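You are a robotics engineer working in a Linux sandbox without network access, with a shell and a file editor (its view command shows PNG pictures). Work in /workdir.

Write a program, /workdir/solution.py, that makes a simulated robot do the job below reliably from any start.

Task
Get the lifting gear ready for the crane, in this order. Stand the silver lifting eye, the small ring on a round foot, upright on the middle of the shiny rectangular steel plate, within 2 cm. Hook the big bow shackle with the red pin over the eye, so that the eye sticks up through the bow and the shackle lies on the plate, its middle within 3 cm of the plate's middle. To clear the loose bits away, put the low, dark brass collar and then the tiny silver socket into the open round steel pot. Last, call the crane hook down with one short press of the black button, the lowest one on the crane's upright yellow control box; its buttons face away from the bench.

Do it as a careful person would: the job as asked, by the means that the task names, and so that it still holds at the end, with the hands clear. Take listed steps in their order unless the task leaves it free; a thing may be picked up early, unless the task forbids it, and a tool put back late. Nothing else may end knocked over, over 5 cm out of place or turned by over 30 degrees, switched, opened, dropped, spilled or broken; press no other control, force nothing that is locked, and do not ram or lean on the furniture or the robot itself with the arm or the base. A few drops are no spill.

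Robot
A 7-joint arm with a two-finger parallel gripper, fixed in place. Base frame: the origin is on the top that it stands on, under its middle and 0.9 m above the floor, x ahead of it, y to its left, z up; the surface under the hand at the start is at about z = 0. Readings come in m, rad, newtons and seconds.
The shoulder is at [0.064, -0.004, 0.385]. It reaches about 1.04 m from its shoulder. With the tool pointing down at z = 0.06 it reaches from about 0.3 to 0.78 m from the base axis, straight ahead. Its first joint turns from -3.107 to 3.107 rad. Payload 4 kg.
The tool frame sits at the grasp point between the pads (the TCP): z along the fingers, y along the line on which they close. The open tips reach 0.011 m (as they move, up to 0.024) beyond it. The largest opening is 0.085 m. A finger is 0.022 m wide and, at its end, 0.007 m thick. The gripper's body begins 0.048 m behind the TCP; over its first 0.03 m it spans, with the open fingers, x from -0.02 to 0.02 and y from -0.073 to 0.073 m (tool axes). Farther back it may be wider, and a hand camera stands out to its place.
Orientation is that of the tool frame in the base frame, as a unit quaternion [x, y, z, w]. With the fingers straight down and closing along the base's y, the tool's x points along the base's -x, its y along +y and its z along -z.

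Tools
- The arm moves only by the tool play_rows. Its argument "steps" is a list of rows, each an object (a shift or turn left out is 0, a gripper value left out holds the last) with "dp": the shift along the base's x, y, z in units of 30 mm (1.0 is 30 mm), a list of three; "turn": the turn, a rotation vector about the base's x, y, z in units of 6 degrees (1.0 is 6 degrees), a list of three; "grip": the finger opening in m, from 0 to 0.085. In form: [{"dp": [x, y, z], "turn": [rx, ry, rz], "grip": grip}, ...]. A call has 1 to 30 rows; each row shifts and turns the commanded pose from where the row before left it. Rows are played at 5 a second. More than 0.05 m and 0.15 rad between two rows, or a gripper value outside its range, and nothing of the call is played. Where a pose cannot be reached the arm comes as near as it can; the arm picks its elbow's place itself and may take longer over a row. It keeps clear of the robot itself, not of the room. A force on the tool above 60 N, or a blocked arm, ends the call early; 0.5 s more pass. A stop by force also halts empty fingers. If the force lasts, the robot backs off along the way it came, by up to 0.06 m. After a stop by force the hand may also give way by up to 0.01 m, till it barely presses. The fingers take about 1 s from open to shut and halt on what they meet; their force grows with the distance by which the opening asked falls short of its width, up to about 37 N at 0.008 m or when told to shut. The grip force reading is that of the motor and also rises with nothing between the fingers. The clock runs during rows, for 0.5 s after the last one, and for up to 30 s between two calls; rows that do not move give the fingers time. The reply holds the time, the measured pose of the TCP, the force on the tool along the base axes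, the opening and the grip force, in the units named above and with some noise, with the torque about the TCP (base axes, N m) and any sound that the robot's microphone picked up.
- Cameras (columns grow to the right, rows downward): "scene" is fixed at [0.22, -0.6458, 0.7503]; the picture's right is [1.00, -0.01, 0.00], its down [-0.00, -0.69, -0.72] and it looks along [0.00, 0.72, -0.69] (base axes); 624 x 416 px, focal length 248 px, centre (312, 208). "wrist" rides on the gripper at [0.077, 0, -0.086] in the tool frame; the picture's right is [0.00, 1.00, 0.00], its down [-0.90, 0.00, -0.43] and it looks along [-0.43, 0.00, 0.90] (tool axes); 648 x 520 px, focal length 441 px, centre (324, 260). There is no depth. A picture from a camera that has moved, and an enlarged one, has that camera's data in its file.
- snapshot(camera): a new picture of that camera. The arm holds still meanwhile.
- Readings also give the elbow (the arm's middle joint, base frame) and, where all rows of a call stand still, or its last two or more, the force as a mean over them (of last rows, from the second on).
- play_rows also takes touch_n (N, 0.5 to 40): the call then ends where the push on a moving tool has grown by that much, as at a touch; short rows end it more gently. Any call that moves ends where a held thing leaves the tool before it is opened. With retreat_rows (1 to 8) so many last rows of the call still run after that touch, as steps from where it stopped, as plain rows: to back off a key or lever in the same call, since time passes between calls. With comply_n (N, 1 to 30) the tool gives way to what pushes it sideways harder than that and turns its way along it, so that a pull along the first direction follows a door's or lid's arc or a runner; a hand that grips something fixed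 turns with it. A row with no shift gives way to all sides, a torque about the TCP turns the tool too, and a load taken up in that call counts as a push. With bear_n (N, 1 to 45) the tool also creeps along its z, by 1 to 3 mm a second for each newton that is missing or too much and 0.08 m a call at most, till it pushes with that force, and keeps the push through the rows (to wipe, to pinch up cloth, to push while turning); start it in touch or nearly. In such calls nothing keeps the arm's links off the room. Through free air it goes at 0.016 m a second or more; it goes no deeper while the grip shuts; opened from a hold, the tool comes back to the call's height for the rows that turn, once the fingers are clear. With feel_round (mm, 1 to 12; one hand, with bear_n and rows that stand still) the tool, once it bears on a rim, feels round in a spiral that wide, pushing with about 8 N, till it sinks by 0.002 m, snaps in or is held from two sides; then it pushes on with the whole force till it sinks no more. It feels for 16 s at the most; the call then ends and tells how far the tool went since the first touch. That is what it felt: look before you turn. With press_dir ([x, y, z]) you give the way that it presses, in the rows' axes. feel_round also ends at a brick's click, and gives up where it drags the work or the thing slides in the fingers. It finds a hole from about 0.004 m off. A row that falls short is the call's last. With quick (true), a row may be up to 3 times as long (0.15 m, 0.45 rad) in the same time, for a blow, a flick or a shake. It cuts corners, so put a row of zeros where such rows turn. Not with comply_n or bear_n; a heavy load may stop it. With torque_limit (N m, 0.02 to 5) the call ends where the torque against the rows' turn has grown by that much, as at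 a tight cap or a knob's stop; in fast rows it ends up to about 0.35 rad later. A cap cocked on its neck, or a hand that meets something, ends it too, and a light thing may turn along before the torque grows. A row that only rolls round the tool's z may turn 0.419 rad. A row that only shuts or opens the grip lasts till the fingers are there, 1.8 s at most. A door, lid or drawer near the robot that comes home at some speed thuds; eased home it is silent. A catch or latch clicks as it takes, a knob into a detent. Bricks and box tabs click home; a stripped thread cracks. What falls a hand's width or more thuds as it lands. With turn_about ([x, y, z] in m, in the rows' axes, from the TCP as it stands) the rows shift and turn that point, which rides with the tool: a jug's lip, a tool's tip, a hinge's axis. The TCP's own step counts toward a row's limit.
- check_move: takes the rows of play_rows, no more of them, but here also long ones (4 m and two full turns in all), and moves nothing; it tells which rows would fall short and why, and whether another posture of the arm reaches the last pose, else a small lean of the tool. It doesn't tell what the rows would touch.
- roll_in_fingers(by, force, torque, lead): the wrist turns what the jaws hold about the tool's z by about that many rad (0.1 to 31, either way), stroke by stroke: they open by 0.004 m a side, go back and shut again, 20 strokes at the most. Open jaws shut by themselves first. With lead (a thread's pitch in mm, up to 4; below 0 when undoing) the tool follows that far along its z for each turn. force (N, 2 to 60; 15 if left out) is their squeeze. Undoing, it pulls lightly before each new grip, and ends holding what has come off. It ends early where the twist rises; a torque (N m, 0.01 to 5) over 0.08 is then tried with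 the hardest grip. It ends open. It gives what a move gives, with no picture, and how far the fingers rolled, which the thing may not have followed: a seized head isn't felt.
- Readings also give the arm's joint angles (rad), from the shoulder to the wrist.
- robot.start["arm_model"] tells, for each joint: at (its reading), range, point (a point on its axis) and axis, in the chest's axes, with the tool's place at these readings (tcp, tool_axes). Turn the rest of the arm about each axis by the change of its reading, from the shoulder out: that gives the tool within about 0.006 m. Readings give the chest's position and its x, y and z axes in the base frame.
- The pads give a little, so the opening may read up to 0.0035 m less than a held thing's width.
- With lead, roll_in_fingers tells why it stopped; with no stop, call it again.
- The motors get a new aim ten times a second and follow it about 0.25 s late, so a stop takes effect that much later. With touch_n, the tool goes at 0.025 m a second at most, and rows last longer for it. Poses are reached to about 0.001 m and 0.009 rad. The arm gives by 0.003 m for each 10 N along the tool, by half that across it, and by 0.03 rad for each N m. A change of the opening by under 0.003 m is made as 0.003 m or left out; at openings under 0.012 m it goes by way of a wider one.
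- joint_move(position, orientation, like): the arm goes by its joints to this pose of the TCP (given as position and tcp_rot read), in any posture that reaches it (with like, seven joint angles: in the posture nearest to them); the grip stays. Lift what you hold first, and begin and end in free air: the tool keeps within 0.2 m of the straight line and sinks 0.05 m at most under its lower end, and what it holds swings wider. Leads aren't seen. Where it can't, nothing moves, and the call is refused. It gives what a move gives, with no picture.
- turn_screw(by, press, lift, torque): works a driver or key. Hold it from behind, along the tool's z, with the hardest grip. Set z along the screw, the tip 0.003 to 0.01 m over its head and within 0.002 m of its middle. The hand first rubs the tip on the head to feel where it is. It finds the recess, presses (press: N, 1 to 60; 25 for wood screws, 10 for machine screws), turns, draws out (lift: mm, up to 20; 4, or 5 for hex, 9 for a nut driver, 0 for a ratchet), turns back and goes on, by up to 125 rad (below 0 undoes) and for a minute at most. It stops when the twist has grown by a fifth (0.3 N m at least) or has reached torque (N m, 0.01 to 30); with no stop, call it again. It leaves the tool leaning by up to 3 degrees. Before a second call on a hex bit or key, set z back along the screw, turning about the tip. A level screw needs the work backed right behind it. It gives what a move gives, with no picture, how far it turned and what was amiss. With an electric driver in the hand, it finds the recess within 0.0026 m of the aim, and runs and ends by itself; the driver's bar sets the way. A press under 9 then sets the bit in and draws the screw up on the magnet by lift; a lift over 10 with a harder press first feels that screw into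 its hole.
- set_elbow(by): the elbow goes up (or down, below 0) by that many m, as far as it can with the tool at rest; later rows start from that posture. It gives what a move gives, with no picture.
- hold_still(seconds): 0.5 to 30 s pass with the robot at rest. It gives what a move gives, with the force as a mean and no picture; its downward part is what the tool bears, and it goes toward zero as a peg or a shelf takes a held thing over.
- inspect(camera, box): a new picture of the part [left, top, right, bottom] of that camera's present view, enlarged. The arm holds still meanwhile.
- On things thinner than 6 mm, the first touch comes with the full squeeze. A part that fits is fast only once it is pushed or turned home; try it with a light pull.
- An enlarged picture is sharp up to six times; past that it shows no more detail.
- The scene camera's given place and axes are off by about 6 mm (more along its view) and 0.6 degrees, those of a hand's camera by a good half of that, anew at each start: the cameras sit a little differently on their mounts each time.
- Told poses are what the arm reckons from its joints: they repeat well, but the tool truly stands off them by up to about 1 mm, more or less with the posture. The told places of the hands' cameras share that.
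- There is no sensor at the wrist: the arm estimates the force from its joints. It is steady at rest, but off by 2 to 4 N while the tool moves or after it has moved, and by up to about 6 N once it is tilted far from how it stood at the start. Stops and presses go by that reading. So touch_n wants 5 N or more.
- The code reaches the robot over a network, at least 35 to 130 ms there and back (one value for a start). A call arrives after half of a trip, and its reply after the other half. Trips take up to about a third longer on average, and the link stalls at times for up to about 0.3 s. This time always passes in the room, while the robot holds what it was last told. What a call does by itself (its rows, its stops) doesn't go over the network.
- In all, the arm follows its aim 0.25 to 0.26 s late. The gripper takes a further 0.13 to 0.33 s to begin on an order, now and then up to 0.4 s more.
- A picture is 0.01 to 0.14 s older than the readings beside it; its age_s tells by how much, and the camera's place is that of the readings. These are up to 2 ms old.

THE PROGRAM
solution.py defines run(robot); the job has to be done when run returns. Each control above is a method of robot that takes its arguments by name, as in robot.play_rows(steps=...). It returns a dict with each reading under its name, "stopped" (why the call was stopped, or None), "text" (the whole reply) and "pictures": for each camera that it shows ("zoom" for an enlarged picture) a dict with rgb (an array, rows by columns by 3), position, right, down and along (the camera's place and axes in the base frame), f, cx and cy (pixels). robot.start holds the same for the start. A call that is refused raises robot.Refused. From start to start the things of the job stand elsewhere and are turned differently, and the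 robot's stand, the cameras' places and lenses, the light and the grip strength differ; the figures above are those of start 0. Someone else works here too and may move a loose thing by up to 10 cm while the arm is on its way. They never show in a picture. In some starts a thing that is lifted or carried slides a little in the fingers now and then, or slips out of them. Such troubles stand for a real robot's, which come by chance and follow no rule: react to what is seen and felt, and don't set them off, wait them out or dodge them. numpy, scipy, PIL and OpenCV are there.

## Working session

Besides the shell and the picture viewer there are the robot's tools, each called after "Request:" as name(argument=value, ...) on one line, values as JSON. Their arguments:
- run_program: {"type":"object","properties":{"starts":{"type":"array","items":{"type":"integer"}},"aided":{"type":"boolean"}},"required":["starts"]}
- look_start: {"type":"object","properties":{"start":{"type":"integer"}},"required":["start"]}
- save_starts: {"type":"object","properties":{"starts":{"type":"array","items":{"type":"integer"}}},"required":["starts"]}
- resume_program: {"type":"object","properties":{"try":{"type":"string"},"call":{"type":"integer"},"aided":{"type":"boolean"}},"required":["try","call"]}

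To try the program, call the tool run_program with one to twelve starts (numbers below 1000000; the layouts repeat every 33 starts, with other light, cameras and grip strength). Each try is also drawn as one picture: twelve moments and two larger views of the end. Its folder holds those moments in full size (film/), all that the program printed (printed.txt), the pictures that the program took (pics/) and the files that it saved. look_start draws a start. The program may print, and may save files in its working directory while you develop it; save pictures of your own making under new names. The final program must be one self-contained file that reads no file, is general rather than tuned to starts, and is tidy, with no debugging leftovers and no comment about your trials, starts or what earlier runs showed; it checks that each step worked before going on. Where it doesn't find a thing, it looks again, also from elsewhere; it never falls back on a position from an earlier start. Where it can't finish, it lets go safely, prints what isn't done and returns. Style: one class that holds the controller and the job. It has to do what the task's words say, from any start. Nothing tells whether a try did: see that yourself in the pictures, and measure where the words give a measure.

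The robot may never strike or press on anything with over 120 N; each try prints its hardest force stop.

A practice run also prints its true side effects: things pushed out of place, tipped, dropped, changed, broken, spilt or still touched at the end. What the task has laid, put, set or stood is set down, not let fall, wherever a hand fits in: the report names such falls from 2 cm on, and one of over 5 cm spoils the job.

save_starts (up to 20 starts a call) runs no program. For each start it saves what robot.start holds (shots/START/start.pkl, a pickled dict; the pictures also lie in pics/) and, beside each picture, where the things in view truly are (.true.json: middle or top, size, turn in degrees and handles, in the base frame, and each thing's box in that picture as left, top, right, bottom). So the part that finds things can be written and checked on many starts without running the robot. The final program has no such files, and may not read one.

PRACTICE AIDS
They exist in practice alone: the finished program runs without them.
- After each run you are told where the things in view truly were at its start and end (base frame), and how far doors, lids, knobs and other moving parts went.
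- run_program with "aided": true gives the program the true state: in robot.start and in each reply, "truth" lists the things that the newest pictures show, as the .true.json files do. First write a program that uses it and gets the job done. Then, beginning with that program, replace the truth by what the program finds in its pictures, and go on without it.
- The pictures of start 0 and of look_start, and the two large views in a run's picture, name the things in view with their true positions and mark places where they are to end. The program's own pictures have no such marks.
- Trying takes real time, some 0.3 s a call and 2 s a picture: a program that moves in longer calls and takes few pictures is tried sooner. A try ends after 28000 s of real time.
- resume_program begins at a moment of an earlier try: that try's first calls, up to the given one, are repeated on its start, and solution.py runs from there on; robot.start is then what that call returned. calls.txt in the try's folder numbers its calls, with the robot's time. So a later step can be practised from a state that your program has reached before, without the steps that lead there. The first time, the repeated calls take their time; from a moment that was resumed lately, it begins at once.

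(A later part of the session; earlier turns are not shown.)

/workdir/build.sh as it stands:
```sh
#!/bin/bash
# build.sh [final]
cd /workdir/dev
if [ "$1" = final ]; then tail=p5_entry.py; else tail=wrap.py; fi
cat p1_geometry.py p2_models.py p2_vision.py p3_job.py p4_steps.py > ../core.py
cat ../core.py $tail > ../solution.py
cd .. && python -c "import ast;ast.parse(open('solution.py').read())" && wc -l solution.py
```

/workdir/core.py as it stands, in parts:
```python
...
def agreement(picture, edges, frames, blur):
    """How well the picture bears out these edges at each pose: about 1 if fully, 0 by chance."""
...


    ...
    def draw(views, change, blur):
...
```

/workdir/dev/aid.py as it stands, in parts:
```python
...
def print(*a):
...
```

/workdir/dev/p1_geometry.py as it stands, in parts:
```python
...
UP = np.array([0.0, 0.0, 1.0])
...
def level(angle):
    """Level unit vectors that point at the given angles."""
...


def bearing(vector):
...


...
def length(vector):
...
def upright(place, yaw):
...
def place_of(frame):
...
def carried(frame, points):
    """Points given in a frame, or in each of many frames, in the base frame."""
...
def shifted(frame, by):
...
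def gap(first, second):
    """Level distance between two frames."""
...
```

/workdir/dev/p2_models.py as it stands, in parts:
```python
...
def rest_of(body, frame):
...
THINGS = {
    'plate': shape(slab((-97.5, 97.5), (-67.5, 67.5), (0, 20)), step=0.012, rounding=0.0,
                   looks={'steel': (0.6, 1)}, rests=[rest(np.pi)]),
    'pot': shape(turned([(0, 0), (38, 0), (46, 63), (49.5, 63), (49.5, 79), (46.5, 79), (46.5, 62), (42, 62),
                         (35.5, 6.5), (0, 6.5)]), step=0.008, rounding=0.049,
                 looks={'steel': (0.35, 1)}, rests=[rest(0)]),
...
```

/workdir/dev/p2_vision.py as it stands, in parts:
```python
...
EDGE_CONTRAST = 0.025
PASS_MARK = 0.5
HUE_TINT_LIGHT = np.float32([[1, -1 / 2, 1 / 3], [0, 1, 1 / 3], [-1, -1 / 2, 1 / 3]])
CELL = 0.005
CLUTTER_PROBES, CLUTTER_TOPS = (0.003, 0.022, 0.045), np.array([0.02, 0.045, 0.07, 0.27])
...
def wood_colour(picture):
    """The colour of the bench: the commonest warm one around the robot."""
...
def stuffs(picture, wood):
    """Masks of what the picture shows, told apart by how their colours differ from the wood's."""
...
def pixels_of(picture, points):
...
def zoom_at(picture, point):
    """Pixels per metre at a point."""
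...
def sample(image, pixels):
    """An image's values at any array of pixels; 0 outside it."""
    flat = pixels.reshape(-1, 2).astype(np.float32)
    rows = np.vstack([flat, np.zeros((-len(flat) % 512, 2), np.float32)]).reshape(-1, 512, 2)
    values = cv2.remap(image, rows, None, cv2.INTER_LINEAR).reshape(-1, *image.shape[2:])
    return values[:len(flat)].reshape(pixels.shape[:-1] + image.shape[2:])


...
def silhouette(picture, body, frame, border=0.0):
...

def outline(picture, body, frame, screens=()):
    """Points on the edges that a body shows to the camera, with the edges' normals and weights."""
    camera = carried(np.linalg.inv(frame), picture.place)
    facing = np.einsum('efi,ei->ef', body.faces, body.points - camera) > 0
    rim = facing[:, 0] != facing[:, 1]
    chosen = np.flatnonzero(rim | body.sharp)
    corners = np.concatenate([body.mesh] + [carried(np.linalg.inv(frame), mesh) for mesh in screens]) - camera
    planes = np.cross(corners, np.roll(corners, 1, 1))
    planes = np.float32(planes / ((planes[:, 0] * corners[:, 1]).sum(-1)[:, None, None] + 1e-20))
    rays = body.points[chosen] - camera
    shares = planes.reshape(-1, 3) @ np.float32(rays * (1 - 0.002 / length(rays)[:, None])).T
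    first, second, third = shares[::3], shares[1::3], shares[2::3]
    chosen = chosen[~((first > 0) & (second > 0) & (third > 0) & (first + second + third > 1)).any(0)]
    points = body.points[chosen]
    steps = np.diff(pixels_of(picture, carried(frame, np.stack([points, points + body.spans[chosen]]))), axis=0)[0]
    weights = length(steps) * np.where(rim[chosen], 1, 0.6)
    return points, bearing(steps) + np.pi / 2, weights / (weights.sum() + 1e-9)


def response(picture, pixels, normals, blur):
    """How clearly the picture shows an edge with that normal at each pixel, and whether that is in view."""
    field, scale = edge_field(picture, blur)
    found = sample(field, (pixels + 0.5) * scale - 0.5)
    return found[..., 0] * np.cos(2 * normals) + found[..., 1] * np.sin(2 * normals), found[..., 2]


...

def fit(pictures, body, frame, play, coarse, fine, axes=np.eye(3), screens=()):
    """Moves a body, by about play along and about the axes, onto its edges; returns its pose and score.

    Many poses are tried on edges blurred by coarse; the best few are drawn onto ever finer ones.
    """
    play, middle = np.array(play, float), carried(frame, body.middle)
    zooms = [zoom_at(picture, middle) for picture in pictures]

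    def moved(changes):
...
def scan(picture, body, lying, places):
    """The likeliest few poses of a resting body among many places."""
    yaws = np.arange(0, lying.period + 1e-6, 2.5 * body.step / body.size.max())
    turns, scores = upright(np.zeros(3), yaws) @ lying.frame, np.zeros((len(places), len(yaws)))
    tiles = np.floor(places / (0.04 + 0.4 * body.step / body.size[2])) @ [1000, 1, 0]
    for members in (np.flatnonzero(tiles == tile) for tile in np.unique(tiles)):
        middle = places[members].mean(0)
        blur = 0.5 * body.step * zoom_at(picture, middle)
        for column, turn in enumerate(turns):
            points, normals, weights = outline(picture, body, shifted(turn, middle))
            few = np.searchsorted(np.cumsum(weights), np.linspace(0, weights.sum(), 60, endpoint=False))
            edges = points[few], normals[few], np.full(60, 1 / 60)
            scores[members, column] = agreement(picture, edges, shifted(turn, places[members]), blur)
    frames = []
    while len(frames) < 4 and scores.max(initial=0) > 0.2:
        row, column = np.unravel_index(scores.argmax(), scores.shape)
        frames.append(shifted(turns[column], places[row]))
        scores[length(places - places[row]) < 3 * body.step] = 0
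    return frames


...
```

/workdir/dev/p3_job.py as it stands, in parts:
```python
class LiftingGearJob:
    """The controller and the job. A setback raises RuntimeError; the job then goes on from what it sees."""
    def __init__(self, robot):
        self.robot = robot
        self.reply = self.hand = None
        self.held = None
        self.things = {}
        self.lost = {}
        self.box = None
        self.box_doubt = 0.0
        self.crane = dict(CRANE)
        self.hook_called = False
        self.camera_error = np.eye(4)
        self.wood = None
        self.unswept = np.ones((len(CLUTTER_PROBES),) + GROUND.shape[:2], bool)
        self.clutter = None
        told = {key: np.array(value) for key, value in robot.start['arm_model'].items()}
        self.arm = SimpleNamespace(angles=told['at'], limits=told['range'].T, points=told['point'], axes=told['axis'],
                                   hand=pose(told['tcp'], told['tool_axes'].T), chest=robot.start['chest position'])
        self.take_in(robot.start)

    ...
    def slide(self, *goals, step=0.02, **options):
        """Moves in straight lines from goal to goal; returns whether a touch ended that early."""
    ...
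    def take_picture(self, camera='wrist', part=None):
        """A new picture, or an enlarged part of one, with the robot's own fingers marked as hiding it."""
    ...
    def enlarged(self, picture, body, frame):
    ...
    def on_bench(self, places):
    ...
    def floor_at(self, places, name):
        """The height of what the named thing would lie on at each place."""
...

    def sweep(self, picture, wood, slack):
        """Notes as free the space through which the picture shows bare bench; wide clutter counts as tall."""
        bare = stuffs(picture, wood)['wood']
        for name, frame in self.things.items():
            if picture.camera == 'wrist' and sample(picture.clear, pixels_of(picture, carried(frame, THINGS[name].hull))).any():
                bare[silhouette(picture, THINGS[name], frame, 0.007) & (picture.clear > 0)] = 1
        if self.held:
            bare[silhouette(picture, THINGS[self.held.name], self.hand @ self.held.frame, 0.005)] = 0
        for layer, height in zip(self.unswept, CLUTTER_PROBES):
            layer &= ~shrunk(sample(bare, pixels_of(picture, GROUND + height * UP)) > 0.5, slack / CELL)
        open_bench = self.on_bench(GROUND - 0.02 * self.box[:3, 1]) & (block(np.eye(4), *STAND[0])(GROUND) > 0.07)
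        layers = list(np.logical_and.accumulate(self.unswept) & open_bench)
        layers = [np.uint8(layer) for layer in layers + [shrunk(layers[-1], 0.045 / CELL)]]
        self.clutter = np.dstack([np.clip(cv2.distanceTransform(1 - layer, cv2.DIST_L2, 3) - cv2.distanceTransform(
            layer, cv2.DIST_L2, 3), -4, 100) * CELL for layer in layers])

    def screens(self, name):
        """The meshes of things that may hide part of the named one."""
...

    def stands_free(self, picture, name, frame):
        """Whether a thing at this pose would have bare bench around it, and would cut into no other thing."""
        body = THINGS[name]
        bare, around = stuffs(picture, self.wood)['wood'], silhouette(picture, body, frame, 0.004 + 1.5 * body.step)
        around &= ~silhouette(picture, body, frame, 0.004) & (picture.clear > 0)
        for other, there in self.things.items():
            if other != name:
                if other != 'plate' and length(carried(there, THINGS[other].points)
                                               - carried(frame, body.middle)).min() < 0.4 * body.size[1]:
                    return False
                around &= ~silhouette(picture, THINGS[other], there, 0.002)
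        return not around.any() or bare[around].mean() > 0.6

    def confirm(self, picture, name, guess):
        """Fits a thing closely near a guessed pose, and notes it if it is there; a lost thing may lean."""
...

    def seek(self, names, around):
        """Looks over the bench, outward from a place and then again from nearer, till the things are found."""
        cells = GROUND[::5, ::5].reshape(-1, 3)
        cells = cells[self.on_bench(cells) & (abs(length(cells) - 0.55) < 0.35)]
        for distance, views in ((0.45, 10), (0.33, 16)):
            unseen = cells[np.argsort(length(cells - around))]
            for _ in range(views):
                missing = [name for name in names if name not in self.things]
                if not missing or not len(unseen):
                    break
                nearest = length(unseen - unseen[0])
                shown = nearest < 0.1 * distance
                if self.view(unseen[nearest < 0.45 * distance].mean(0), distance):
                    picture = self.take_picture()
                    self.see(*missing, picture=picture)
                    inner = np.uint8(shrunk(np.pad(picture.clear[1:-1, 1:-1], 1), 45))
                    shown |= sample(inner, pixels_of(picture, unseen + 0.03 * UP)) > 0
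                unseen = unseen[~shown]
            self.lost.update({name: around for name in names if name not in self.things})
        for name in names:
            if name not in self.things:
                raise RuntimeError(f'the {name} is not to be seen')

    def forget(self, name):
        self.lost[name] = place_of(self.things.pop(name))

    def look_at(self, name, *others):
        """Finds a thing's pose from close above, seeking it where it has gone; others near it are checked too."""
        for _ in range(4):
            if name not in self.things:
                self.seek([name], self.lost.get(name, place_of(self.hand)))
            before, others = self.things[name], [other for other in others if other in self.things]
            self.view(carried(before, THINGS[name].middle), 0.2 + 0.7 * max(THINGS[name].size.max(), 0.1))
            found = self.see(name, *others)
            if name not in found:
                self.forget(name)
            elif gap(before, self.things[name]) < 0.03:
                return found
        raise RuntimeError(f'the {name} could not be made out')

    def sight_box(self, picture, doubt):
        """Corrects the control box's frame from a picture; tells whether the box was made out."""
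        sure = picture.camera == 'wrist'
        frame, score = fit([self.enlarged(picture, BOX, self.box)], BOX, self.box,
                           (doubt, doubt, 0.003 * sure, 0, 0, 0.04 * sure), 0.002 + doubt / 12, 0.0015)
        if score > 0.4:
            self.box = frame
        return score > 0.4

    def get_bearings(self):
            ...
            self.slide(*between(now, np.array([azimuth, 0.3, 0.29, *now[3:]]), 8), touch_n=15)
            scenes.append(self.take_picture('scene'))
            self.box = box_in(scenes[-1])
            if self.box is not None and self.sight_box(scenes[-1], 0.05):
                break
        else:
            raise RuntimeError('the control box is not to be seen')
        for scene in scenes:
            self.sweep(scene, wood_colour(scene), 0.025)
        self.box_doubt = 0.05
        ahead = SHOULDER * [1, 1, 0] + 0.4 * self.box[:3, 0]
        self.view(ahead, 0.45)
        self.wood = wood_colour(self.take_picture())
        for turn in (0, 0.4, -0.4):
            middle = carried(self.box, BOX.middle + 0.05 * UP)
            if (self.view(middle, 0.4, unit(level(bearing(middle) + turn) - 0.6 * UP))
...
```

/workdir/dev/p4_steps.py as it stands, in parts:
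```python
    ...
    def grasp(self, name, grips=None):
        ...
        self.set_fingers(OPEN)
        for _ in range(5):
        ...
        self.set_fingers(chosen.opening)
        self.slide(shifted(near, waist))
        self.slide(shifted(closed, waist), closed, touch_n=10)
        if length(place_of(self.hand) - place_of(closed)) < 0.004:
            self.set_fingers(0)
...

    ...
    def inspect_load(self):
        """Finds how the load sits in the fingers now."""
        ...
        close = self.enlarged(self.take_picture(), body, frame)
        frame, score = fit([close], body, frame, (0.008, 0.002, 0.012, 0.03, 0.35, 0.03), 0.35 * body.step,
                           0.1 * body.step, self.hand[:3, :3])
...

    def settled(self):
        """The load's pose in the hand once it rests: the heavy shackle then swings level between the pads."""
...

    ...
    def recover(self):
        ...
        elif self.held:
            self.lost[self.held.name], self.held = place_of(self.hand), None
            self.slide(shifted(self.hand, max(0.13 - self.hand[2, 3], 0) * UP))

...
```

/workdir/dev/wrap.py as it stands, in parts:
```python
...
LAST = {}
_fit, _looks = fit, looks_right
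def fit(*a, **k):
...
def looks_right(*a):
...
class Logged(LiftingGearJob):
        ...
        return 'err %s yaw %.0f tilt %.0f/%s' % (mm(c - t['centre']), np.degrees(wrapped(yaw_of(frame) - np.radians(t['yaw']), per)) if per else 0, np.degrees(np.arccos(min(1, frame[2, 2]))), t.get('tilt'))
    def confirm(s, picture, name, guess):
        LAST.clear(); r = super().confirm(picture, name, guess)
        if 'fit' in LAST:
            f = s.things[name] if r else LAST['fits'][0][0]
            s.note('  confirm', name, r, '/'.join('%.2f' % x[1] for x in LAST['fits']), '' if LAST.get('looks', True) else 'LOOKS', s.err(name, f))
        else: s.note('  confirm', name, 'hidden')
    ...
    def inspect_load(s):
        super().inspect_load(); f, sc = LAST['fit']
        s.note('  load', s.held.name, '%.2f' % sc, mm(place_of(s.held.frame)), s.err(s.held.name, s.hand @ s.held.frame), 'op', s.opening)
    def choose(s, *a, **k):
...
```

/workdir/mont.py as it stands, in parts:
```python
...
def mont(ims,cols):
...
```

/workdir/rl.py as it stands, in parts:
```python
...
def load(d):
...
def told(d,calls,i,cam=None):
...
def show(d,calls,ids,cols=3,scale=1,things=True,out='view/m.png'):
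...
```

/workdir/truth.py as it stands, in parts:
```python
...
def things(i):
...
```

```bash
cd /workdir; cut -c1-150 runs/015_start2/notes.txt | head -120 | grep -v '^  File\|^    '
```

```text
  0 t0 c0 get_bearings
  6 t10 c1   box scene True 0.49 [557, -449, 0] -0.1 err [-1, -5, 0]
 10 t17 c1   box wrist True 0.81 [549, -435, 1] -0.4 err [-9, 9, 1]
 10 t17 c1 seek ['plate', 'pot', 'shackle', 'eye', 'collar', 'socket']
 12 t20 c2   not free plate err [381, 408, 0] yaw 90 tilt 0/0
 12 t20 c2   not free plate err [10, -26, 0] yaw -83 tilt 0/0
 13 t20 c2   confirm plate True 0.77  err [1, 12, 0] yaw -0 tilt 0/0
 14 t20 c3   confirm shackle True 0.83  err [1, -1, 0] yaw -0 tilt 0/3
 15 t20 c4   confirm eye False 0.42  err [-10, -204, 20] yaw 58 tilt 0/0
 16 t20 c4   confirm eye False 0.34  err [-12, -189, 20] yaw 57 tilt 0/0
 17 t20 c4   confirm eye False 0.43  err [-9, -208, 20] yaw 58 tilt 0/0
 17 t20 c5   not free collar err [-136, 44, 0] yaw 0 tilt 0/0
 18 t20 c5   confirm collar True 0.83  err [1, 0, 0] yaw 0 tilt 0/0
 18 t20 c5   not free socket err [-348, 147, 0] yaw 0 tilt 0/0
 19 t20 c5   confirm socket True 0.76  err [-396, 147, 0] yaw 0 tilt 0/0
 22 t27 c6   confirm pot True 0.85  err [1, 0, 0] yaw 0 tilt 0/0
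 23 t27 c7   confirm eye True 0.67  err [1, 0, 0] yaw -0 tilt 0/0
 23 t27 c7 stand_eye
 23 t27 c7 look_at plate
 25 t32 c7   confirm plate True 0.94  err [0, 0, 0] yaw -0 tilt 0/0
 25 t32 c7 look_at eye
 28 t35 c8   confirm eye True 0.81  err [0, 0, 0] yaw -0 tilt 0/0
 28 t35 c8 grasp eye
 29 t36 c8   plan plan_grasp [-0.0, 0.01, 0.0, 1.95]
 32 t38 c8   confirm eye True 0.83  err [0, 0, 0] yaw -0 tilt 0/0
 39 t48 c8   load eye 0.62 [-1, 0, 50] err [-5, -2, 2] yaw -1 tilt 12/1 op 0.0127
 39 t48 c8 bring plate
 39 t48 c9   plan plan_setting [-0.0, -0.0, 0.04, 0.34]
 42 t53 c9   load eye 0.36 [-1, 0, 50] err [-5, 1, 2] yaw -1 tilt 0/13 op 0.0127
 43 t53 c9   confirm plate True 0.91  err [1, -1, 0] yaw -0 tilt 0/0
 45 t57 c9 stopped stopped in row 5: the force on the tool changed by [0.6, 1.6, -2.0]
 45 t58 c9   lowered 7 [0.6, 1.6, -2.0]
 45 t58 c9 let_go
 48 t63 c9 look_at eye plate
 51 t65 c10   confirm eye True 0.80  err [0, 0, 0] yaw -1 tilt 0/0
 51 t65 c10   confirm plate True 0.94  err [0, 0, 0] yaw -0 tilt 0/0
 51 t65 c10 hook_shackle
 51 t65 c10 look_at shackle
 54 t68 c10   confirm shackle True 0.83  err [0, -1, 0] yaw -0 tilt 0/3
 54 t68 c11   plan plan_grasp [-0.0, 0.0, -0.0, 0.85]
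 54 t68 c11 grasp shackle
 55 t70 c11   plan plan_grasp [-0.0, 0.0, -0.0, 0.5]
 57 t73 c11   confirm shackle True 0.83  err [-1, 0, 0] yaw -0 tilt 0/3
 63 t82 c11   load shackle 0.84 [24, 1, 15] err [-1, 0, 2] yaw -0 tilt 11/7 op 0.076
 63 t82 c11 bring eye
 63 t82 c12   plan plan_setting [-0.0, 0.0, 0.0, 1.67]
 65 t88 c12   load shackle 0.77 [24, 0, 14] err [0, 0, 2] yaw 0 tilt 12/9 op 0.076
 67 t88 c12   confirm eye True 0.54/0.52  err [0, -1, 0] yaw 4 tilt 0/0
 69 t90 c12   load shackle 0.78 [24, 0, 14] err [1, 0, 1] yaw -1 tilt 12/9 op 0.076
 71 t90 c12   confirm eye True 0.66  err [0, -1, 0] yaw 5 tilt 0/0
 74 t94 c13 stopped stopped in row 9: the force on the tool changed by [-0.3, 1.7, -9.6]
 74 t96 c13   lowered 2 [-0.3, 1.7, -9.6]
 74 t96 c13 let_go
 76 t99 c13 look_at shackle eye plate
 79 t102 c13   confirm shackle True 0.77  err [-1, 1, 0] yaw -0 tilt 0/3
 80 t102 c13   confirm eye True 0.83  err [-1, 0, 0] yaw -0 tilt 0/0
 80 t102 c13   confirm plate True 0.95  err [0, 0, 0] yaw -0 tilt 0/0
 80 t102 c13 put_in_pot collar
 80 t102 c13 look_at pot
 83 t106 c13   confirm pot True 0.94  err [-1, 0, 0] yaw 0 tilt 0/0
 83 t106 c13 look_at collar
 86 t109 c14   confirm collar True 0.79  err [-1, 0, 0] yaw 0 tilt 0/0
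 86 t109 c14 grasp collar
 87 t110 c14   plan plan_grasp [-1.4, 0.01, 0.0, 0.8]
 90 t113 c14   confirm collar True 0.84  err [-1, 0, 0] yaw 0 tilt 0/0
 97 t123 c14   load collar 0.78 [-1, 1, 35] err [-2, 1, -1] yaw 0 tilt 2/0 op 0.036
 97 t123 c14 bring pot
 97 t123 c15   plan plan_release [0.1, 0.17, 0.0, 0.01, 0.0, 0.04]
100 t128 c15   load collar 0.82 [-2, 2, 35] err [-2, -2, -1] yaw 0 tilt 11/9 op 0.036
102 t128 c16   confirm pot True 0.85  err [-1, -2, 0] yaw 0 tilt 0/0
104 t134 c16 let_go
105 t134 c16 MOVED brass collar [794, -107, 39] [796, -108, 16] 162.0 0
107 t139 c16 look_at pot collar
110 t140 c16   confirm pot True 0.95  err [-1, -1, 0] yaw 0 tilt 0/0
111 t140 c16   confirm collar True 0.90  err [-1, -1, 1] yaw 0 tilt 0/0
111 t140 c16 put_in_pot socket
111 t140 c16 look_at pot
114 t142 c16   confirm pot True 0.95  err [-1, -1, 0] yaw 0 tilt 0/0
114 t142 c16 look_at socket
117 t146 c17   confirm socket False 0.00  err [-397, 144, 0] yaw 0 tilt 0/0
117 t146 c17 seek ['socket']
119 t149 c19   not free socket err [-234, -138, 20] yaw 0 tilt 0/0
120 t149 c19   confirm socket True 0.61/0.69  err [-482, 401, -5] yaw 0 tilt 90/0
123 t154 c19   confirm socket True 0.74  err [-481, 401, -5] yaw 0 tilt 90/0
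123 t154 c19 grasp socket
124 t155 c20   plan plan_grasp [-0.0, 0.0, -0.0, 0.8]
127 t158 c20   confirm socket True 0.57/0.57  err [-483, 402, -5] yaw 0 tilt 90/0
134 t168 c20   load socket 0.31 [15, -1, 18] err [-484, 401, 89] yaw 0 tilt 90/0 op 0.02
134 t168 c20 bring pot
134 t168 c21   plan plan_release [-3.98, -0.39, 0.13, 0.0, -0.02, 0.05]
138 t177 c21   load socket 0.14 [15, -1, 18] err [29, 103, 148] yaw 0 tilt 68/0 op 0.02
139 t177 c21   confirm pot True 0.59  err [1, -1, 0] yaw 0 tilt 0/0
141 t180 c21 stopped stopped in row 3: the force on the tool changed by [2.0, -0.8, 0.2]
141 t181 c21 SETBACK the socket does not go into the pot
141 t181 c21 recover
143 t183 c21 put_aside
143 t183 c22   plan plan_setting [-0.01, 0.01, 0.0, 30.66]
146 t190 c22 stopped stopped in row 9: the force on the tool changed by [-0.9, 0.4, 0.2]
146 t192 c22   lowered 0 [-0.9, 0.4, 0.2]
146 t192 c22 let_go
148 t195 c22 put_in_pot socket
148 t195 c22 look_at pot
151 t198 c22   confirm pot True 0.95  err [0, -2, 0] yaw 0 tilt 0/0
151 t198 c22 look_at socket
154 t201 c23   confirm socket True 0.73  err [-37, 145, -5] yaw 0 tilt 90/0
154 t201 c23 grasp socket
155 t202 c23   plan plan_grasp [0.0, -0.01, -0.0, 0.79]
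158 t206 c23   confirm socket True 0.59/0.59  err [-37, 148, -5] yaw 0 tilt 90/0
165 t216 c23   load socket 0.50 [5, 1, 35] err [-33, 143, 79] yaw 0 tilt 63/0 op 0.02
165 t216 c23 bring pot
165 t216 c24   plan plan_release [0.19, 0.09, -0.06, -0.01, -0.01, 0.03]
166 t216 c24 stopped stopped in row 22: the held thing left the tool; t [0.2, 1.0, -0.2]
166 t222 c24 SETBACK the socket slipped out of the fingers
166 t222 c24 recover
168 t224 c24 put_in_pot socket
168 t224 c24 look_at pot
171 t226 c25   confirm pot True 0.91  err [-1, -2, 0] yaw 0 tilt 0/0
171 t226 c25 look_at socket
171 t226 c25 seek ['socket']
173 t229 c26   not free socket err [48, 98, 7] yaw 0 tilt 0/0
```

```bash
cd /workdir; python - <<'EOF'
from rl import *
ims=[]
for run,ids in (('015_start1',[18,54,168,84,87]),('015_start2',[19,123,39,42])):
    d,c=load(run)
    for i in ids:
        show(d,c,[i],cols=1,scale=0.7); ims.append(cv2.imread('view/m.png'))
cv2.imwrite('view/m.png',mont(ims,3))
EOF
grep -n "call_hook" runs/015_start1/notes.txt | head -2; tail -12 runs/015_start1/notes.txt | cut -c1-150
```

```text
244:310 t475 c74 call_hook
310 t475 c74 look_at plate
312 t481 c74   confirm plate True 0.99  err [-1, 0, 0] yaw -0 tilt 0/0
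312 t481 c74 look_at shackle eye plate
315 t483 c75   confirm shackle True 0.80  err [-2, 0, -1] yaw 0 tilt 0/3
316 t483 c75   confirm eye True 0.74  err [-2, 1, 0] yaw -0 tilt 0/0
316 t483 c75   confirm plate True 0.99  err [-1, 1, 0] yaw -0 tilt 0/0
319 t492 c75   box wrist True 0.71 [547, -496, 5] -2.8 err [-11, -2, 5]
321 t494 c76   box wrist True 0.72 [546, -500, 7] -1.7 err [-12, -6, 7]
323 t497 c76   box wrist True 0.66 [548, -494, 4] -1.7 err [-10, 0, 4]
324 t499 c76   plan plan_press [-1.38, -0.23, 1.24]
327 t505 c76 heard click
329 t511 c76 END [np.True_, np.True_, np.True_, np.True_, True]
```

View /workdir/view/m.png

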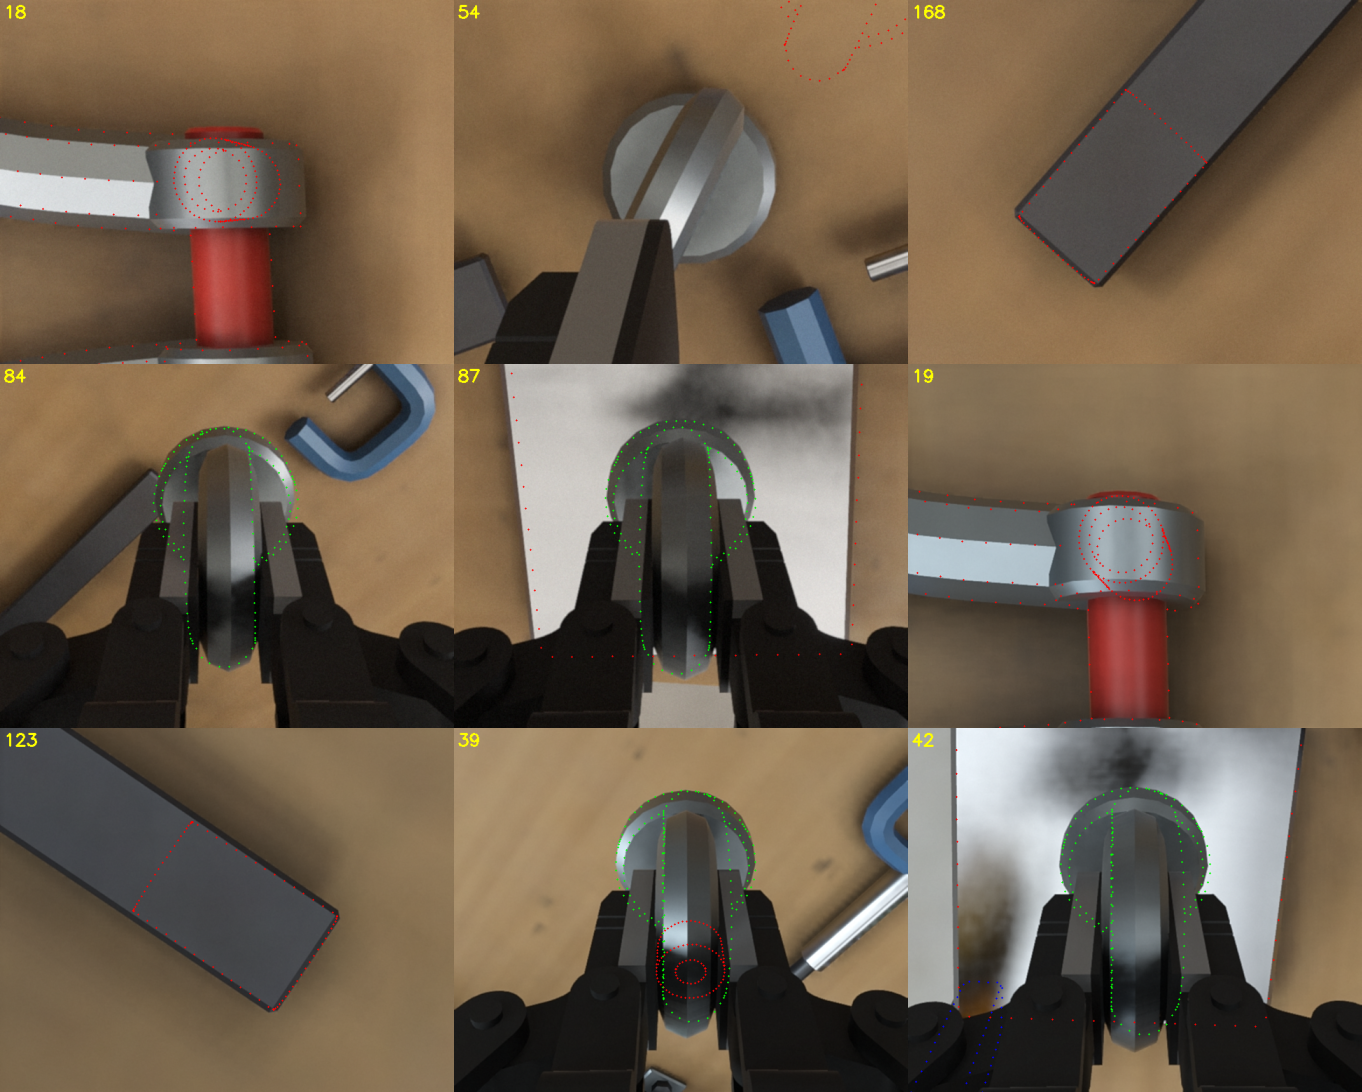

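```bash
cd /workdir/dev && python - <<'EOF'
s=open('p2_vision.py').read()
s=s.replace('''    rows = np.vstack([flat, np.zeros((-len(flat) % 512, 2), np.float32)]).reshape(-1, 512, 2)''','''    rows = np.vstack([flat, np.zeros((512 - len(flat) % 512, 2), np.float32)]).reshape(-1, 512, 2)''')
old=s[s.index("def outline("):s.index("def response(")]
new='''def hidden(mesh, camera, points):
    """Which of the points a mesh hides from a camera."""
    corners, rays = mesh - camera, points - camera
    planes = np.cross(corners, np.roll(corners, 1, 1))
    planes = np.float32(planes / ((planes[:, 0] * corners[:, 1]).sum(-1)[:, None, None] + 1e-20))
    shares = planes.reshape(-1, 3) @ np.float32(rays * (1 - 0.002 / length(rays)[:, None])).T
    first, second, third = shares[::3], shares[1::3], shares[2::3]
    return ((first > 0) & (second > 0) & (third > 0) & (first + second + third > 1)).any(0)


def outline(picture, body, frame, screens=()):
    """Points on the edges that a body shows to the camera, with the edges' normals and weights."""
    camera = carried(np.linalg.inv(frame), picture.place)
    facing = np.einsum('efi,ei->ef', body.faces, body.points - camera) > 0
    rim = facing[:, 0] != facing[:, 1]
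    chosen = np.flatnonzero(rim | body.sharp)
    chosen = chosen[~hidden(body.mesh, camera, body.points[chosen])]
    points = body.points[chosen]
    steps = np.diff(pixels_of(picture, carried(frame, np.stack([points, points + body.spans[chosen]]))), axis=0)[0]
    weights = length(steps) * np.where(rim[chosen], 1, 0.6)
    weights /= weights.sum() + 1e-9
    for mesh in screens:
        weights[hidden(mesh, picture.place, carried(frame, points))] = 0
    return points, bearing(steps) + np.pi / 2, weights


'''
s=s.replace(old,new)
s=s.replace('''def fit(pictures, body''','''def leak(picture, bare, body, frame):
    """The share of a body's rim at which the picture shows neither an edge nor bare ground beside it."""
    points, normals, weights = outline(picture, body, frame)
    pixels, reach = pixels_of(picture, carried(frame, points)), body.step * zoom_at(picture, place_of(frame))
    shown, in_view = response(picture, pixels, normals, 0.2 * reach)
    beside = pixels + np.multiply.outer([-1, 1], level(normals)[:, :2]) * (reach + 1)
    outside = (sample(np.uint8(~silhouette(picture, body, frame)) & picture.clear, beside) > 0) & (in_view > 0.5)
    leaking = (outside & (sample(bare, beside) < 0.5)).any(0) & (shown < 0.3)
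    return weights @ leaking / (weights @ outside.any(0) + 1e-9)


def fit(pictures, body''')
s=s.replace("    while len(frames) < 4 and scores.max(initial=0) > 0.2:","    while len(frames) < 6 and scores.max(initial=0) > 0.2:")
s=s.replace("        scores[length(places - places[row]) < 3 * body.step] = 0","        scores[length(places - places[row]) < 0.6 * body.size[1]] = 0")
open('p2_vision.py','w').write(s)

s=open('p3_job.py').read()
s=s.replace("        self.lost = {}\n","        self.last_seen = {}\n        self.upset = set()\n")
old=s[s.index("    def sweep(self"):s.index("        for layer, height in zip(self.unswept")]
new='''    def bare_in(self, picture, wood, names):
        """Where a picture shows the bench's wood or one of the named things."""
        bare = stuffs(picture, wood)['wood']
        for name in names:
            body, frame = THINGS[name], self.things[name]
            if sample(picture.clear, pixels_of(picture, carried(frame, body.hull))).any():
                bare[silhouette(picture, body, frame, 0.007) & (picture.clear > 0)] = 1
        if self.held:
            bare[silhouette(picture, THINGS[self.held.name], self.hand @ self.held.frame, 0.005)] = 0
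        return bare

    def sweep(self, picture, bare, slack=0.0):
        """Notes as free the space through which a picture shows bare ground; wide clutter counts as tall."""
'''
s=s.replace(old,new)
old=s[s.index("    def stands_free(self"):s.index("    def seek(self")]
new='''    def confirm(self, picture, name, guess, turn=0.15):
        """Fits a thing closely near a guessed pose, and notes it if it is there; one that was handled may lean."""
        body = THINGS[name]
        if sample(picture.clear, pixels_of(picture, carried(guess, body.hull))).mean() < 0.15:
            return False
        close, turn = self.enlarged(picture, body, guess), turn * (rest_of(body, guess).period > 0)
        settings = dict(coarse=0.3 * body.step, fine=0.1 * body.step, screens=self.screens(name))
        frame, score = fit([close], body, guess, (0.008, 0.008, 0, 0, 0, turn), **settings)
        if name in self.upset and score < 0.65:
            tilted, better = fit([close], body, frame, (0.008, 0.008, 0.008, 0.25, 0.25, turn), **settings)
            frame, score = (tilted, better - 0.08) if better - 0.08 > score else (frame, score)
        if score < PASS_MARK or not looks_right(close, self.wood, body, frame):
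            return False
        if name not in self.things or gap(self.things[name], frame) > 0.012:
            if leak(close, self.bare_in(close, self.wood, set(self.things) - {name}), body, frame) > LEAK_LIMIT:
                return False
        self.things[name] = frame
        return True

    def candidates(self, picture, name):
        """Poses at which a picture may show a thing, the likeliest first; one that was handled may lie on its side."""
        body, masks = THINGS[name], stuffs(picture, self.wood)
        axis = np.arange(-0.95, 0.95, body.step)
        places = np.stack(np.meshgrid(axis, axis, [0.0]), -1).reshape(-1, 3)
        places = places[self.on_bench(places) & (length(places) < 0.95)]
        places[:, 2] = self.floor_at(places, name)
        window = int(0.7 * body.size.max() * picture.focus / picture.place[2]) + 1
        unlike_wood = cv2.blur(masks['dark'] + masks['steel'], (window, window))
        places = places[sample(unlike_wood, pixels_of(picture, places + 0.7 * body.size[2] * UP)) > 0.04]
        bare, guesses = self.bare_in(picture, self.wood, set(self.things) - {name}), []
        for lying in body.rests if name in self.upset else body.rests[:1]:
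            play = (body.step, body.step, 0, 0, 0, 4 * body.step / body.size.max() * (lying.period > 0))
            guesses += [fit([picture], body, guess, play, 0.4 * body.step, 0.001, screens=self.screens(name))
                        for guess in scan(picture, body, lying, places)]
        return [frame for frame, score in sorted(guesses, key=lambda guess: -guess[1])
                if score > 0.35 and looks_right(picture, self.wood, body, frame)
                and leak(picture, bare, body, frame) < 2 * LEAK_LIMIT]

    def see(self, *names, picture=None):
        """Looks for things from where the hand is, first where they were; returns those that it found."""
        picture = picture or self.take_picture()
        found = [name for name in names
                 if (name in self.things and self.confirm(picture, name, self.things[name]))
                 or any(self.confirm(picture, name, guess, 0.4) for guess in self.candidates(picture, name)[:3])]
        self.sweep(picture, self.bare_in(picture, self.wood, self.things))
        return found

'''
s=s.replace(old,new)
s=s.replace("            self.lost.update({name: around for name in names if name not in self.things})\n","            self.upset |= set(names) - set(self.things)\n")
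s=s.replace("        self.lost[name] = place_of(self.things.pop(name))","        self.last_seen[name] = place_of(self.things.pop(name))")
s=s.replace("self.lost.get(name,","self.last_seen.get(name,")
s=s.replace("self.sweep(scene, wood_colour(scene), 0.025)","self.sweep(scene, self.bare_in(scene, wood_colour(scene), ()), 0.025)")
open('p3_job.py','w').write(s)
s=open('p2_vision.py').read()
s=s.replace("PASS_MARK = 0.5\n","PASS_MARK = 0.5\nLEAK_LIMIT = 0.1\n")
open('p2_vision.py','w').write(s)

s=open('p4_steps.py').read()
s=s.replace("            self.lost[self.held.name], self.held = place_of(self.hand), None","            self.last_seen[self.held.name], self.held = place_of(self.hand), None")
s=s.replace('''        self.slide(shifted(near, waist))
        self.slide(shifted(closed''','''        self.slide(shifted(near, waist))
        self.upset.add(name)
        self.slide(shifted(closed''')
old=s[s.index("        frame, score = fit([close], body, frame, (0.008, 0.002"):s.index("    def settled(self")]
new='''        (_, before), (frame, score) = (
            fit([close], body, frame, play, 0.35 * body.step, 0.1 * body.step, self.hand[:3, :3])
            for play in ((0.001, 0.0005, 0.001, 0, 0, 0), (0.008, 0.0005, 0.012, 0, 0.35, 0)))
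        if score > max(PASS_MARK, before + 0.08):
            self.held.frame = np.linalg.inv(self.hand) @ frame

'''
s=s.replace(old,new)
open('p4_steps.py','w').write(s)
s=open('wrap.py').read()
s=s.replace("def confirm(s, picture, name, guess):","def confirm(s, picture, name, guess, *a):").replace("super().confirm(picture, name, guess)","super().confirm(picture, name, guess, *a)")
old=s[s.index("    def stands_free("):s.index("    def sight_box(")]
s=s.replace(old,"")
s=s.replace("_fit, _looks = fit, looks_right","_fit, _looks, _leak = fit, looks_right, leak\ndef leak(*a):\n    LAST['leak'] = r = _leak(*a); return r")
s=s.replace("'' if LAST.get('looks', True) else 'LOOKS',","'' if LAST.get('looks', True) else 'LOOKS', 'leak %.2f' % LAST['leak'] if 'leak' in LAST else '',")
s=s.replace("super().inspect_load(); f, sc = LAST['fit']","LAST.clear(); super().inspect_load()").replace("s.held.name, '%.2f' % sc,","s.held.name, '/'.join('%.2f' % x[1] for x in LAST['fits']),")
open('wrap.py','w').write(s)
EOF
cd ..; ./build.sh
cat > disc.py <<'EOF'
"""Offline: stage-one discovery on the wide wrist pictures of logged aided runs."""
import sys,time
from rl import *
from types import SimpleNamespace as NS
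NAMES = {'plate': 'jig plate', 'eye': 'lifting eye', 'shackle': 'big bow shackle', 'pot': 'oil pot', 'collar': 'brass collar', 'socket': 'socket'}
class Stub:
    def __init__(s,d,c): s.d,s.c,s.i=d,c,0; s.start=c[0][2]
    def snapshot(s,camera): return {'pictures':{camera:told(s.d,s.c,s.i)}}
    def inspect(s,camera,box): return {'pictures':{'zoom':told(s.d,s.c,s.i)}}
def job_at(d,c,i):
    r=Stub(d,c); r.i=i; j=S.LiftingGearJob(r); st=c[i][3]
    j.hand=st['hand']; j.reply=dict(j.reply,opening=st['opening']); j.things=dict(st['things']); j.box=st['box']; j.camera_error=st['camera_error']; j.wood=st['wood']; j.held=st['held'] and NS(**st['held'])
    return j
def truth_at(c,i):
    T={}
    for k in list(range(len(c)-1,i,-1))+list(range(i+1)):
        for t in (c[k][2] or {}).get('truth') or []: T[t['name']]=t
    return T
if __name__=='__main__':
  for run in sys.argv[2:]:
    d,c=load(run); last=None
    for i,(name,k,r,st) in enumerate(c):
        if name!='snapshot' or k['camera']!='wrist' or st['wood'] is None or st['held'] or st['hand'][2,3]<0.2: continue
        j=job_at(d,c,i); p=j.take_picture(); T=truth_at(c,i); j.things={}
        if sys.argv[1]=='upset': j.upset={'eye','socket','collar'}
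        out=[]
        for n in S.THINGS:
            if NAMES[n] not in T: continue
            ctr=np.array(T[NAMES[n]]['centre']); b=S.THINGS[n]
            tf=S.upright(ctr-[0,0,b.size[2]/2],np.radians(T[NAMES[n]]['yaw']))
            vis=S.sample(p.clear,S.pixels_of(p,S.carried(tf,b.hull))).mean()
            C=j.candidates(p,n); bare=j.bare_in(p,j.wood,())
            s=''.join('T' if S.length((S.carried(f,b.middle)-ctr)[:2])<0.015 else 'f' for f in C)
            if 'f' in s or (vis>0.9 and 'T' not in s): out.append('%s(%.1f):%s'%(n,vis,s)+''.join(' [%s %.2f]'%(np.round(S.carried(np.linalg.inv(j.box),S.place_of(f))[:2],2),S.leak(p,bare,b,f)) for f,x in zip(C[:2],s) if x=='f'))
        print(run,i,*out,flush=True)
EOF
export OMP_NUM_THREADS=1 OPENBLAS_NUM_THREADS=1; (timeout 500 python disc.py plain 015_start2 014 > o1.txt 2>&1 &) ; timeout 500 python disc.py plain 015_start1 > o2.txt 2>&1; cat o1.txt o2.txt | cut -c1-220
```

```text
1478 solution.py
015_start2 10 socket(1.0):
015_start2 12 plate(0.5):Tf [[0.25 0.55] 0.03] collar(1.0):Tf [[-0.09  0.49] 0.06] socket(0.9):ffff [[-0.15  0.37] 0.18] [[-0.04  0.17] 0.11]
015_start2 21 plate(0.5):ff [[-0.1   0.11] 0.11] [[0.24 0.55] 0.00] collar(0.6):Tf [[-0.17  0.3 ] 0.12]
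015_start2 25 pot(0.0):f [[-0.17  0.28] 0.04] eye(0.6):Tf [[-0.04  0.09] 0.18]
015_start2 50 pot(0.0):f [[-0.17  0.28] 0.06] socket(0.0):f [[-0.12  0.14] 0.19]
015_start2 53 eye(0.7):ff [[-0.07  0.15] 0.12] [[-0.2   0.32] 0.14] socket(0.0):fff [[-0.2   0.37] 0.20] [[0.05 0.23] 0.00]
015_start2 78 shackle(1.0): eye(1.0): socket(0.0):ff [[-0.05  0.12] 0.17] [[-0.13  0.14] 0.16]
015_start2 82 plate(0.0):fff [[0.25 0.53] 0.08] [[0.37 0.53] 0.03]
015_start2 109 plate(0.0):f [[0.25 0.53] 0.00] socket(1.0):fTf [[0.24 0.33] 0.00]
015_start2 113 plate(0.0):f [[0.25 0.53] 0.00] socket(1.0):fTf [[0.24 0.33] 0.00]
015_start2 119 pot(0.0):f [[-0.13  0.17] 0.12] shackle(0.9): collar(0.0):f [[-0.    0.09] 0.19]
015_start2 150 eye(0.0):ffff [[0.16 0.38] 0.06] [[0.11 0.44] 0.10] socket(1.0):fT [[0.25 0.33] 0.00]
015_start2 170 plate(0.0):ff [[0.17 0.53] 0.00] [[0.25 0.52] 0.02] eye(0.0):f [[0.3  0.46] 0.20] socket(1.0):fT [[0.24 0.33] 0.00]
015_start2 173 plate(0.0):f [[0.22 0.55] 0.11] pot(1.0):Tf [[0.31 0.48] 0.12] eye(0.0):ff [[0.24 0.33] 0.20] [[0.19 0.5 ] 0.16] collar(1.0):f [[-0.08  0.49] 0.17] socket(1.0):fTff [[0.24 0.33] 0.00]
014 9
014 11 plate(0.0):ff [[0.26 0.54] 0.17] [[0.23 0.61] 0.15] pot(0.1):f [[-0.1   0.33] 0.09] eye(1.0):Tff [[-0.13  0.33] 0.10] collar(1.0):Tf [[-0.17  0.58] 0.09] socket(0.0):ff [[-0.07  0.37] 0.13] [[-0.12  0.37] 0.12]
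014 20 plate(0.0):f [[0.28 0.52] 0.11]
014 24
014 27 plate(0.0):f [[0.34 0.86] 0.06] pot(0.6):f [[0.03 0.77] 0.00] collar(1.0):Tf [[-0.13  0.5 ] 0.16] socket(0.0):f [[0.16 0.69] 0.14]
014 29 plate(0.0):f [[0.35 0.55] 0.18] eye(0.0):ff [[0.19 0.51] 0.18] [[0.25 0.55] 0.17] socket(0.0):f [[0.2  0.66] 0.11]
014 31 socket(0.0):f [[0.35 0.79] 0.09]
014 35 plate(0.0):f [[0.32 0.48] 0.14]
014 37 collar(0.1):f [[0.17 0.4 ] 0.00] socket(0.0):f [[0.16 0.5 ] 0.11]
014 39
015_start1 10
015_start1 12 plate(0.0):f [[0.26 0.54] 0.20] pot(0.1):f [[0.03 0.77] 0.00] eye(1.0):Tff [[-0.08  0.33] 0.10] collar(1.0):Tf [[-0.17  0.58] 0.09] socket(0.0):ff [[-0.08  0.37] 0.11] [[-0.12  0.37] 0.09]
015_start1 20 plate(0.0):f [[0.28 0.51] 0.07] eye(0.0):f [[-0.07  0.32] 0.13] socket(0.0):f [[-0.08  0.37] 0.19]
015_start1 26 socket(0.0):ff [[-0.17  0.59] 0.08] [[-0.08  1.03] 0.09]
015_start1 28 pot(0.0):f [[-0.34  0.3 ] 0.09] shackle(1.0):
015_start1 30 plate(0.0):ff [[0.32 0.52] 0.18] [[0.24 0.52] 0.19] collar(1.0):Tf [[-0.08  0.48] 0.10]
015_start1 32 pot(0.0):f [[-0.11  0.28] 0.09] eye(0.0):ff [[-0.13  0.33] 0.10] [[-0.14  0.3 ] 0.18] collar(0.0):ff [[-0.15  0.13] 0.09] [[-0.11  0.29] 0.08] socket(1.0):Tf [[-0.12  0.37] 0.17]
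015_start1 34
015_start1 50
015_start1 57 eye(1.0):fff [[-0.28  0.63] 0.06] [[-0.34  0.64] 0.12] collar(0.0):f [[-0.18  0.59] 0.09] socket(0.0):f [[-0.18  0.59] 0.06]
015_start1 62 eye(1.0):f [[-0.28  0.62] 0.07] socket(0.0):fffff [[-0.12  0.37] 0.10] [[-0.61  0.46] 0.09]
015_start1 64 socket(0.0):f [[-0.16  0.59] 0.16]
015_start1 67 pot(0.0):f [[0.27 0.69] 0.20] socket(0.0):f [[0.31 0.72] 0.11]
015_start1 69 plate(0.8):Tf [[-0.55  0.42] 0.06] socket(0.0):ff [[-0.2   0.63] 0.20] [[-0.2   0.59] 0.08]
015_start1 95 plate(1.0):Tf [[-0.37  0.3 ] 0.20] eye(1.0):
015_start1 98 eye(0.0):ff [[-0.08  0.33] 0.13] [[-0.08  0.31] 0.16] collar(0.0):ff [[-0.    0.09] 0.00] [[-0.11  0.3 ] 0.03] socket(1.0):Tf [[-0.13  0.37] 0.19]
015_start1 123 shackle(1.0): eye(1.0):
015_start1 127
015_start1 154 socket(0.0):f [[0.22 0.23] 0.01]
015_start1 158 socket(0.0):f [[0.22 0.23] 0.03]
015_start1 164 plate(0.4):Tf [[-0.44  0.24] 0.14]
015_start1 184 socket(0.0):f [[0.22 0.23] 0.01]
015_start1 204 socket(0.0):f [[0.22 0.23] 0.03]
015_start1 241 plate(0.0):f [[0.25 0.51] 0.00] socket(0.0):ff [[0.22 0.23] 0.00] [[0.2  0.52] 0.12]
015_start1 244
015_start1 246 collar(0.0):f [[-0.18  0.58] 0.06] socket(0.0):f [[-0.43  0.47] 0.08]
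015_start1 248 plate(0.0):ff [[0.34 0.83] 0.02] [[0.12 0.54] 0.14] pot(0.5):f [[0.13 0.59] 0.04] collar(0.6):f [[-0.04  0.85] 0.00]
015_start1 250 pot(0.6):f [[0.13 0.6 ] 0.10] socket(0.0):fff [[0.37 0.49] 0.12] [[0.38 0.48] 0.18]
015_start1 252 eye(1.0): socket(0.0):f [[-0.37  0.24] 0.11]
015_start1 255
015_start1 283 socket(1.0):f [[0.22 0.23] 0.00]
015_start1 288 socket(1.0):f [[0.22 0.23] 0.05]
015_start1 296 socket(1.0):f [[0.22 0.23] 0.03]
015_start1 304 socket(1.0):f [[0.22 0.23] 0.00]
015_start1 312 shackle(1.0):
015_start1 314 shackle(1.0): socket(0.0):f [[-0.36  0.27] 0.16]
015_start1 319 pot(1.0): collar(1.0): socket(1.0):
015_start1 321 pot(1.0):f [[0.11 0.61] 0.17] collar(1.0):ff [[0.1  1.13] 0.02] [[0.11 1.11] 0.00] socket(1.0):
015_start1 323 plate(0.0):fff [[0.34 0.52] 0.04] [[0.38 0.63] 0.14] pot(1.0): collar(1.0): socket(1.0):f [[0.27 0.31] 0.14]
```

```bash
cd /workdir; python - <<'EOF'
from disc import *
d,c=load('015_start1')
ims=[]
for i in (53,57,62,69):
    if c[i][0]!='snapshot': i-=1
    j=job_at(d,c,i); p=j.take_picture(); T=truth_at(c,i); t=T['lifting eye']; b=S.THINGS['eye']
    tf=S.upright(np.array(t['centre'])*[1,1,0],np.radians(t['yaw']))
    im=told(d,c,i)['rgb'][:,:,::-1].copy(); im[p.clear==0]//=2
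    draw(im,p,b,tf); ims.append(im)
    f,sc=S.fit([p],b,tf,(.004,.004,0,0,0,.2),.0016,.001)
    print(i,t['centre'],sc,S.looks_right(p,j.wood,b,f),S.leak(p,j.bare_in(p,j.wood,()),b,f),S.agreement(p,S.outline(p,b,tf),tf,.002*S.zoom_at(p,S.place_of(tf))))
cv2.imwrite('view/m.png',mont(ims,2))
EOF
```

```text
52 [0.331, 0.151, 0.031] 0.6432726932410594 True 0.0 0.5304682795979702
57 [0.331, 0.151, 0.031] 0.6328184270572907 True 0.0 0.5198074851978348
62 [0.331, 0.151, 0.031] 0.49004249408516004 True 0.0 0.4159692370304674
69 [0.331, 0.151, 0.031] 0.6097826921487721 True 0.0 0.430966240914236
```

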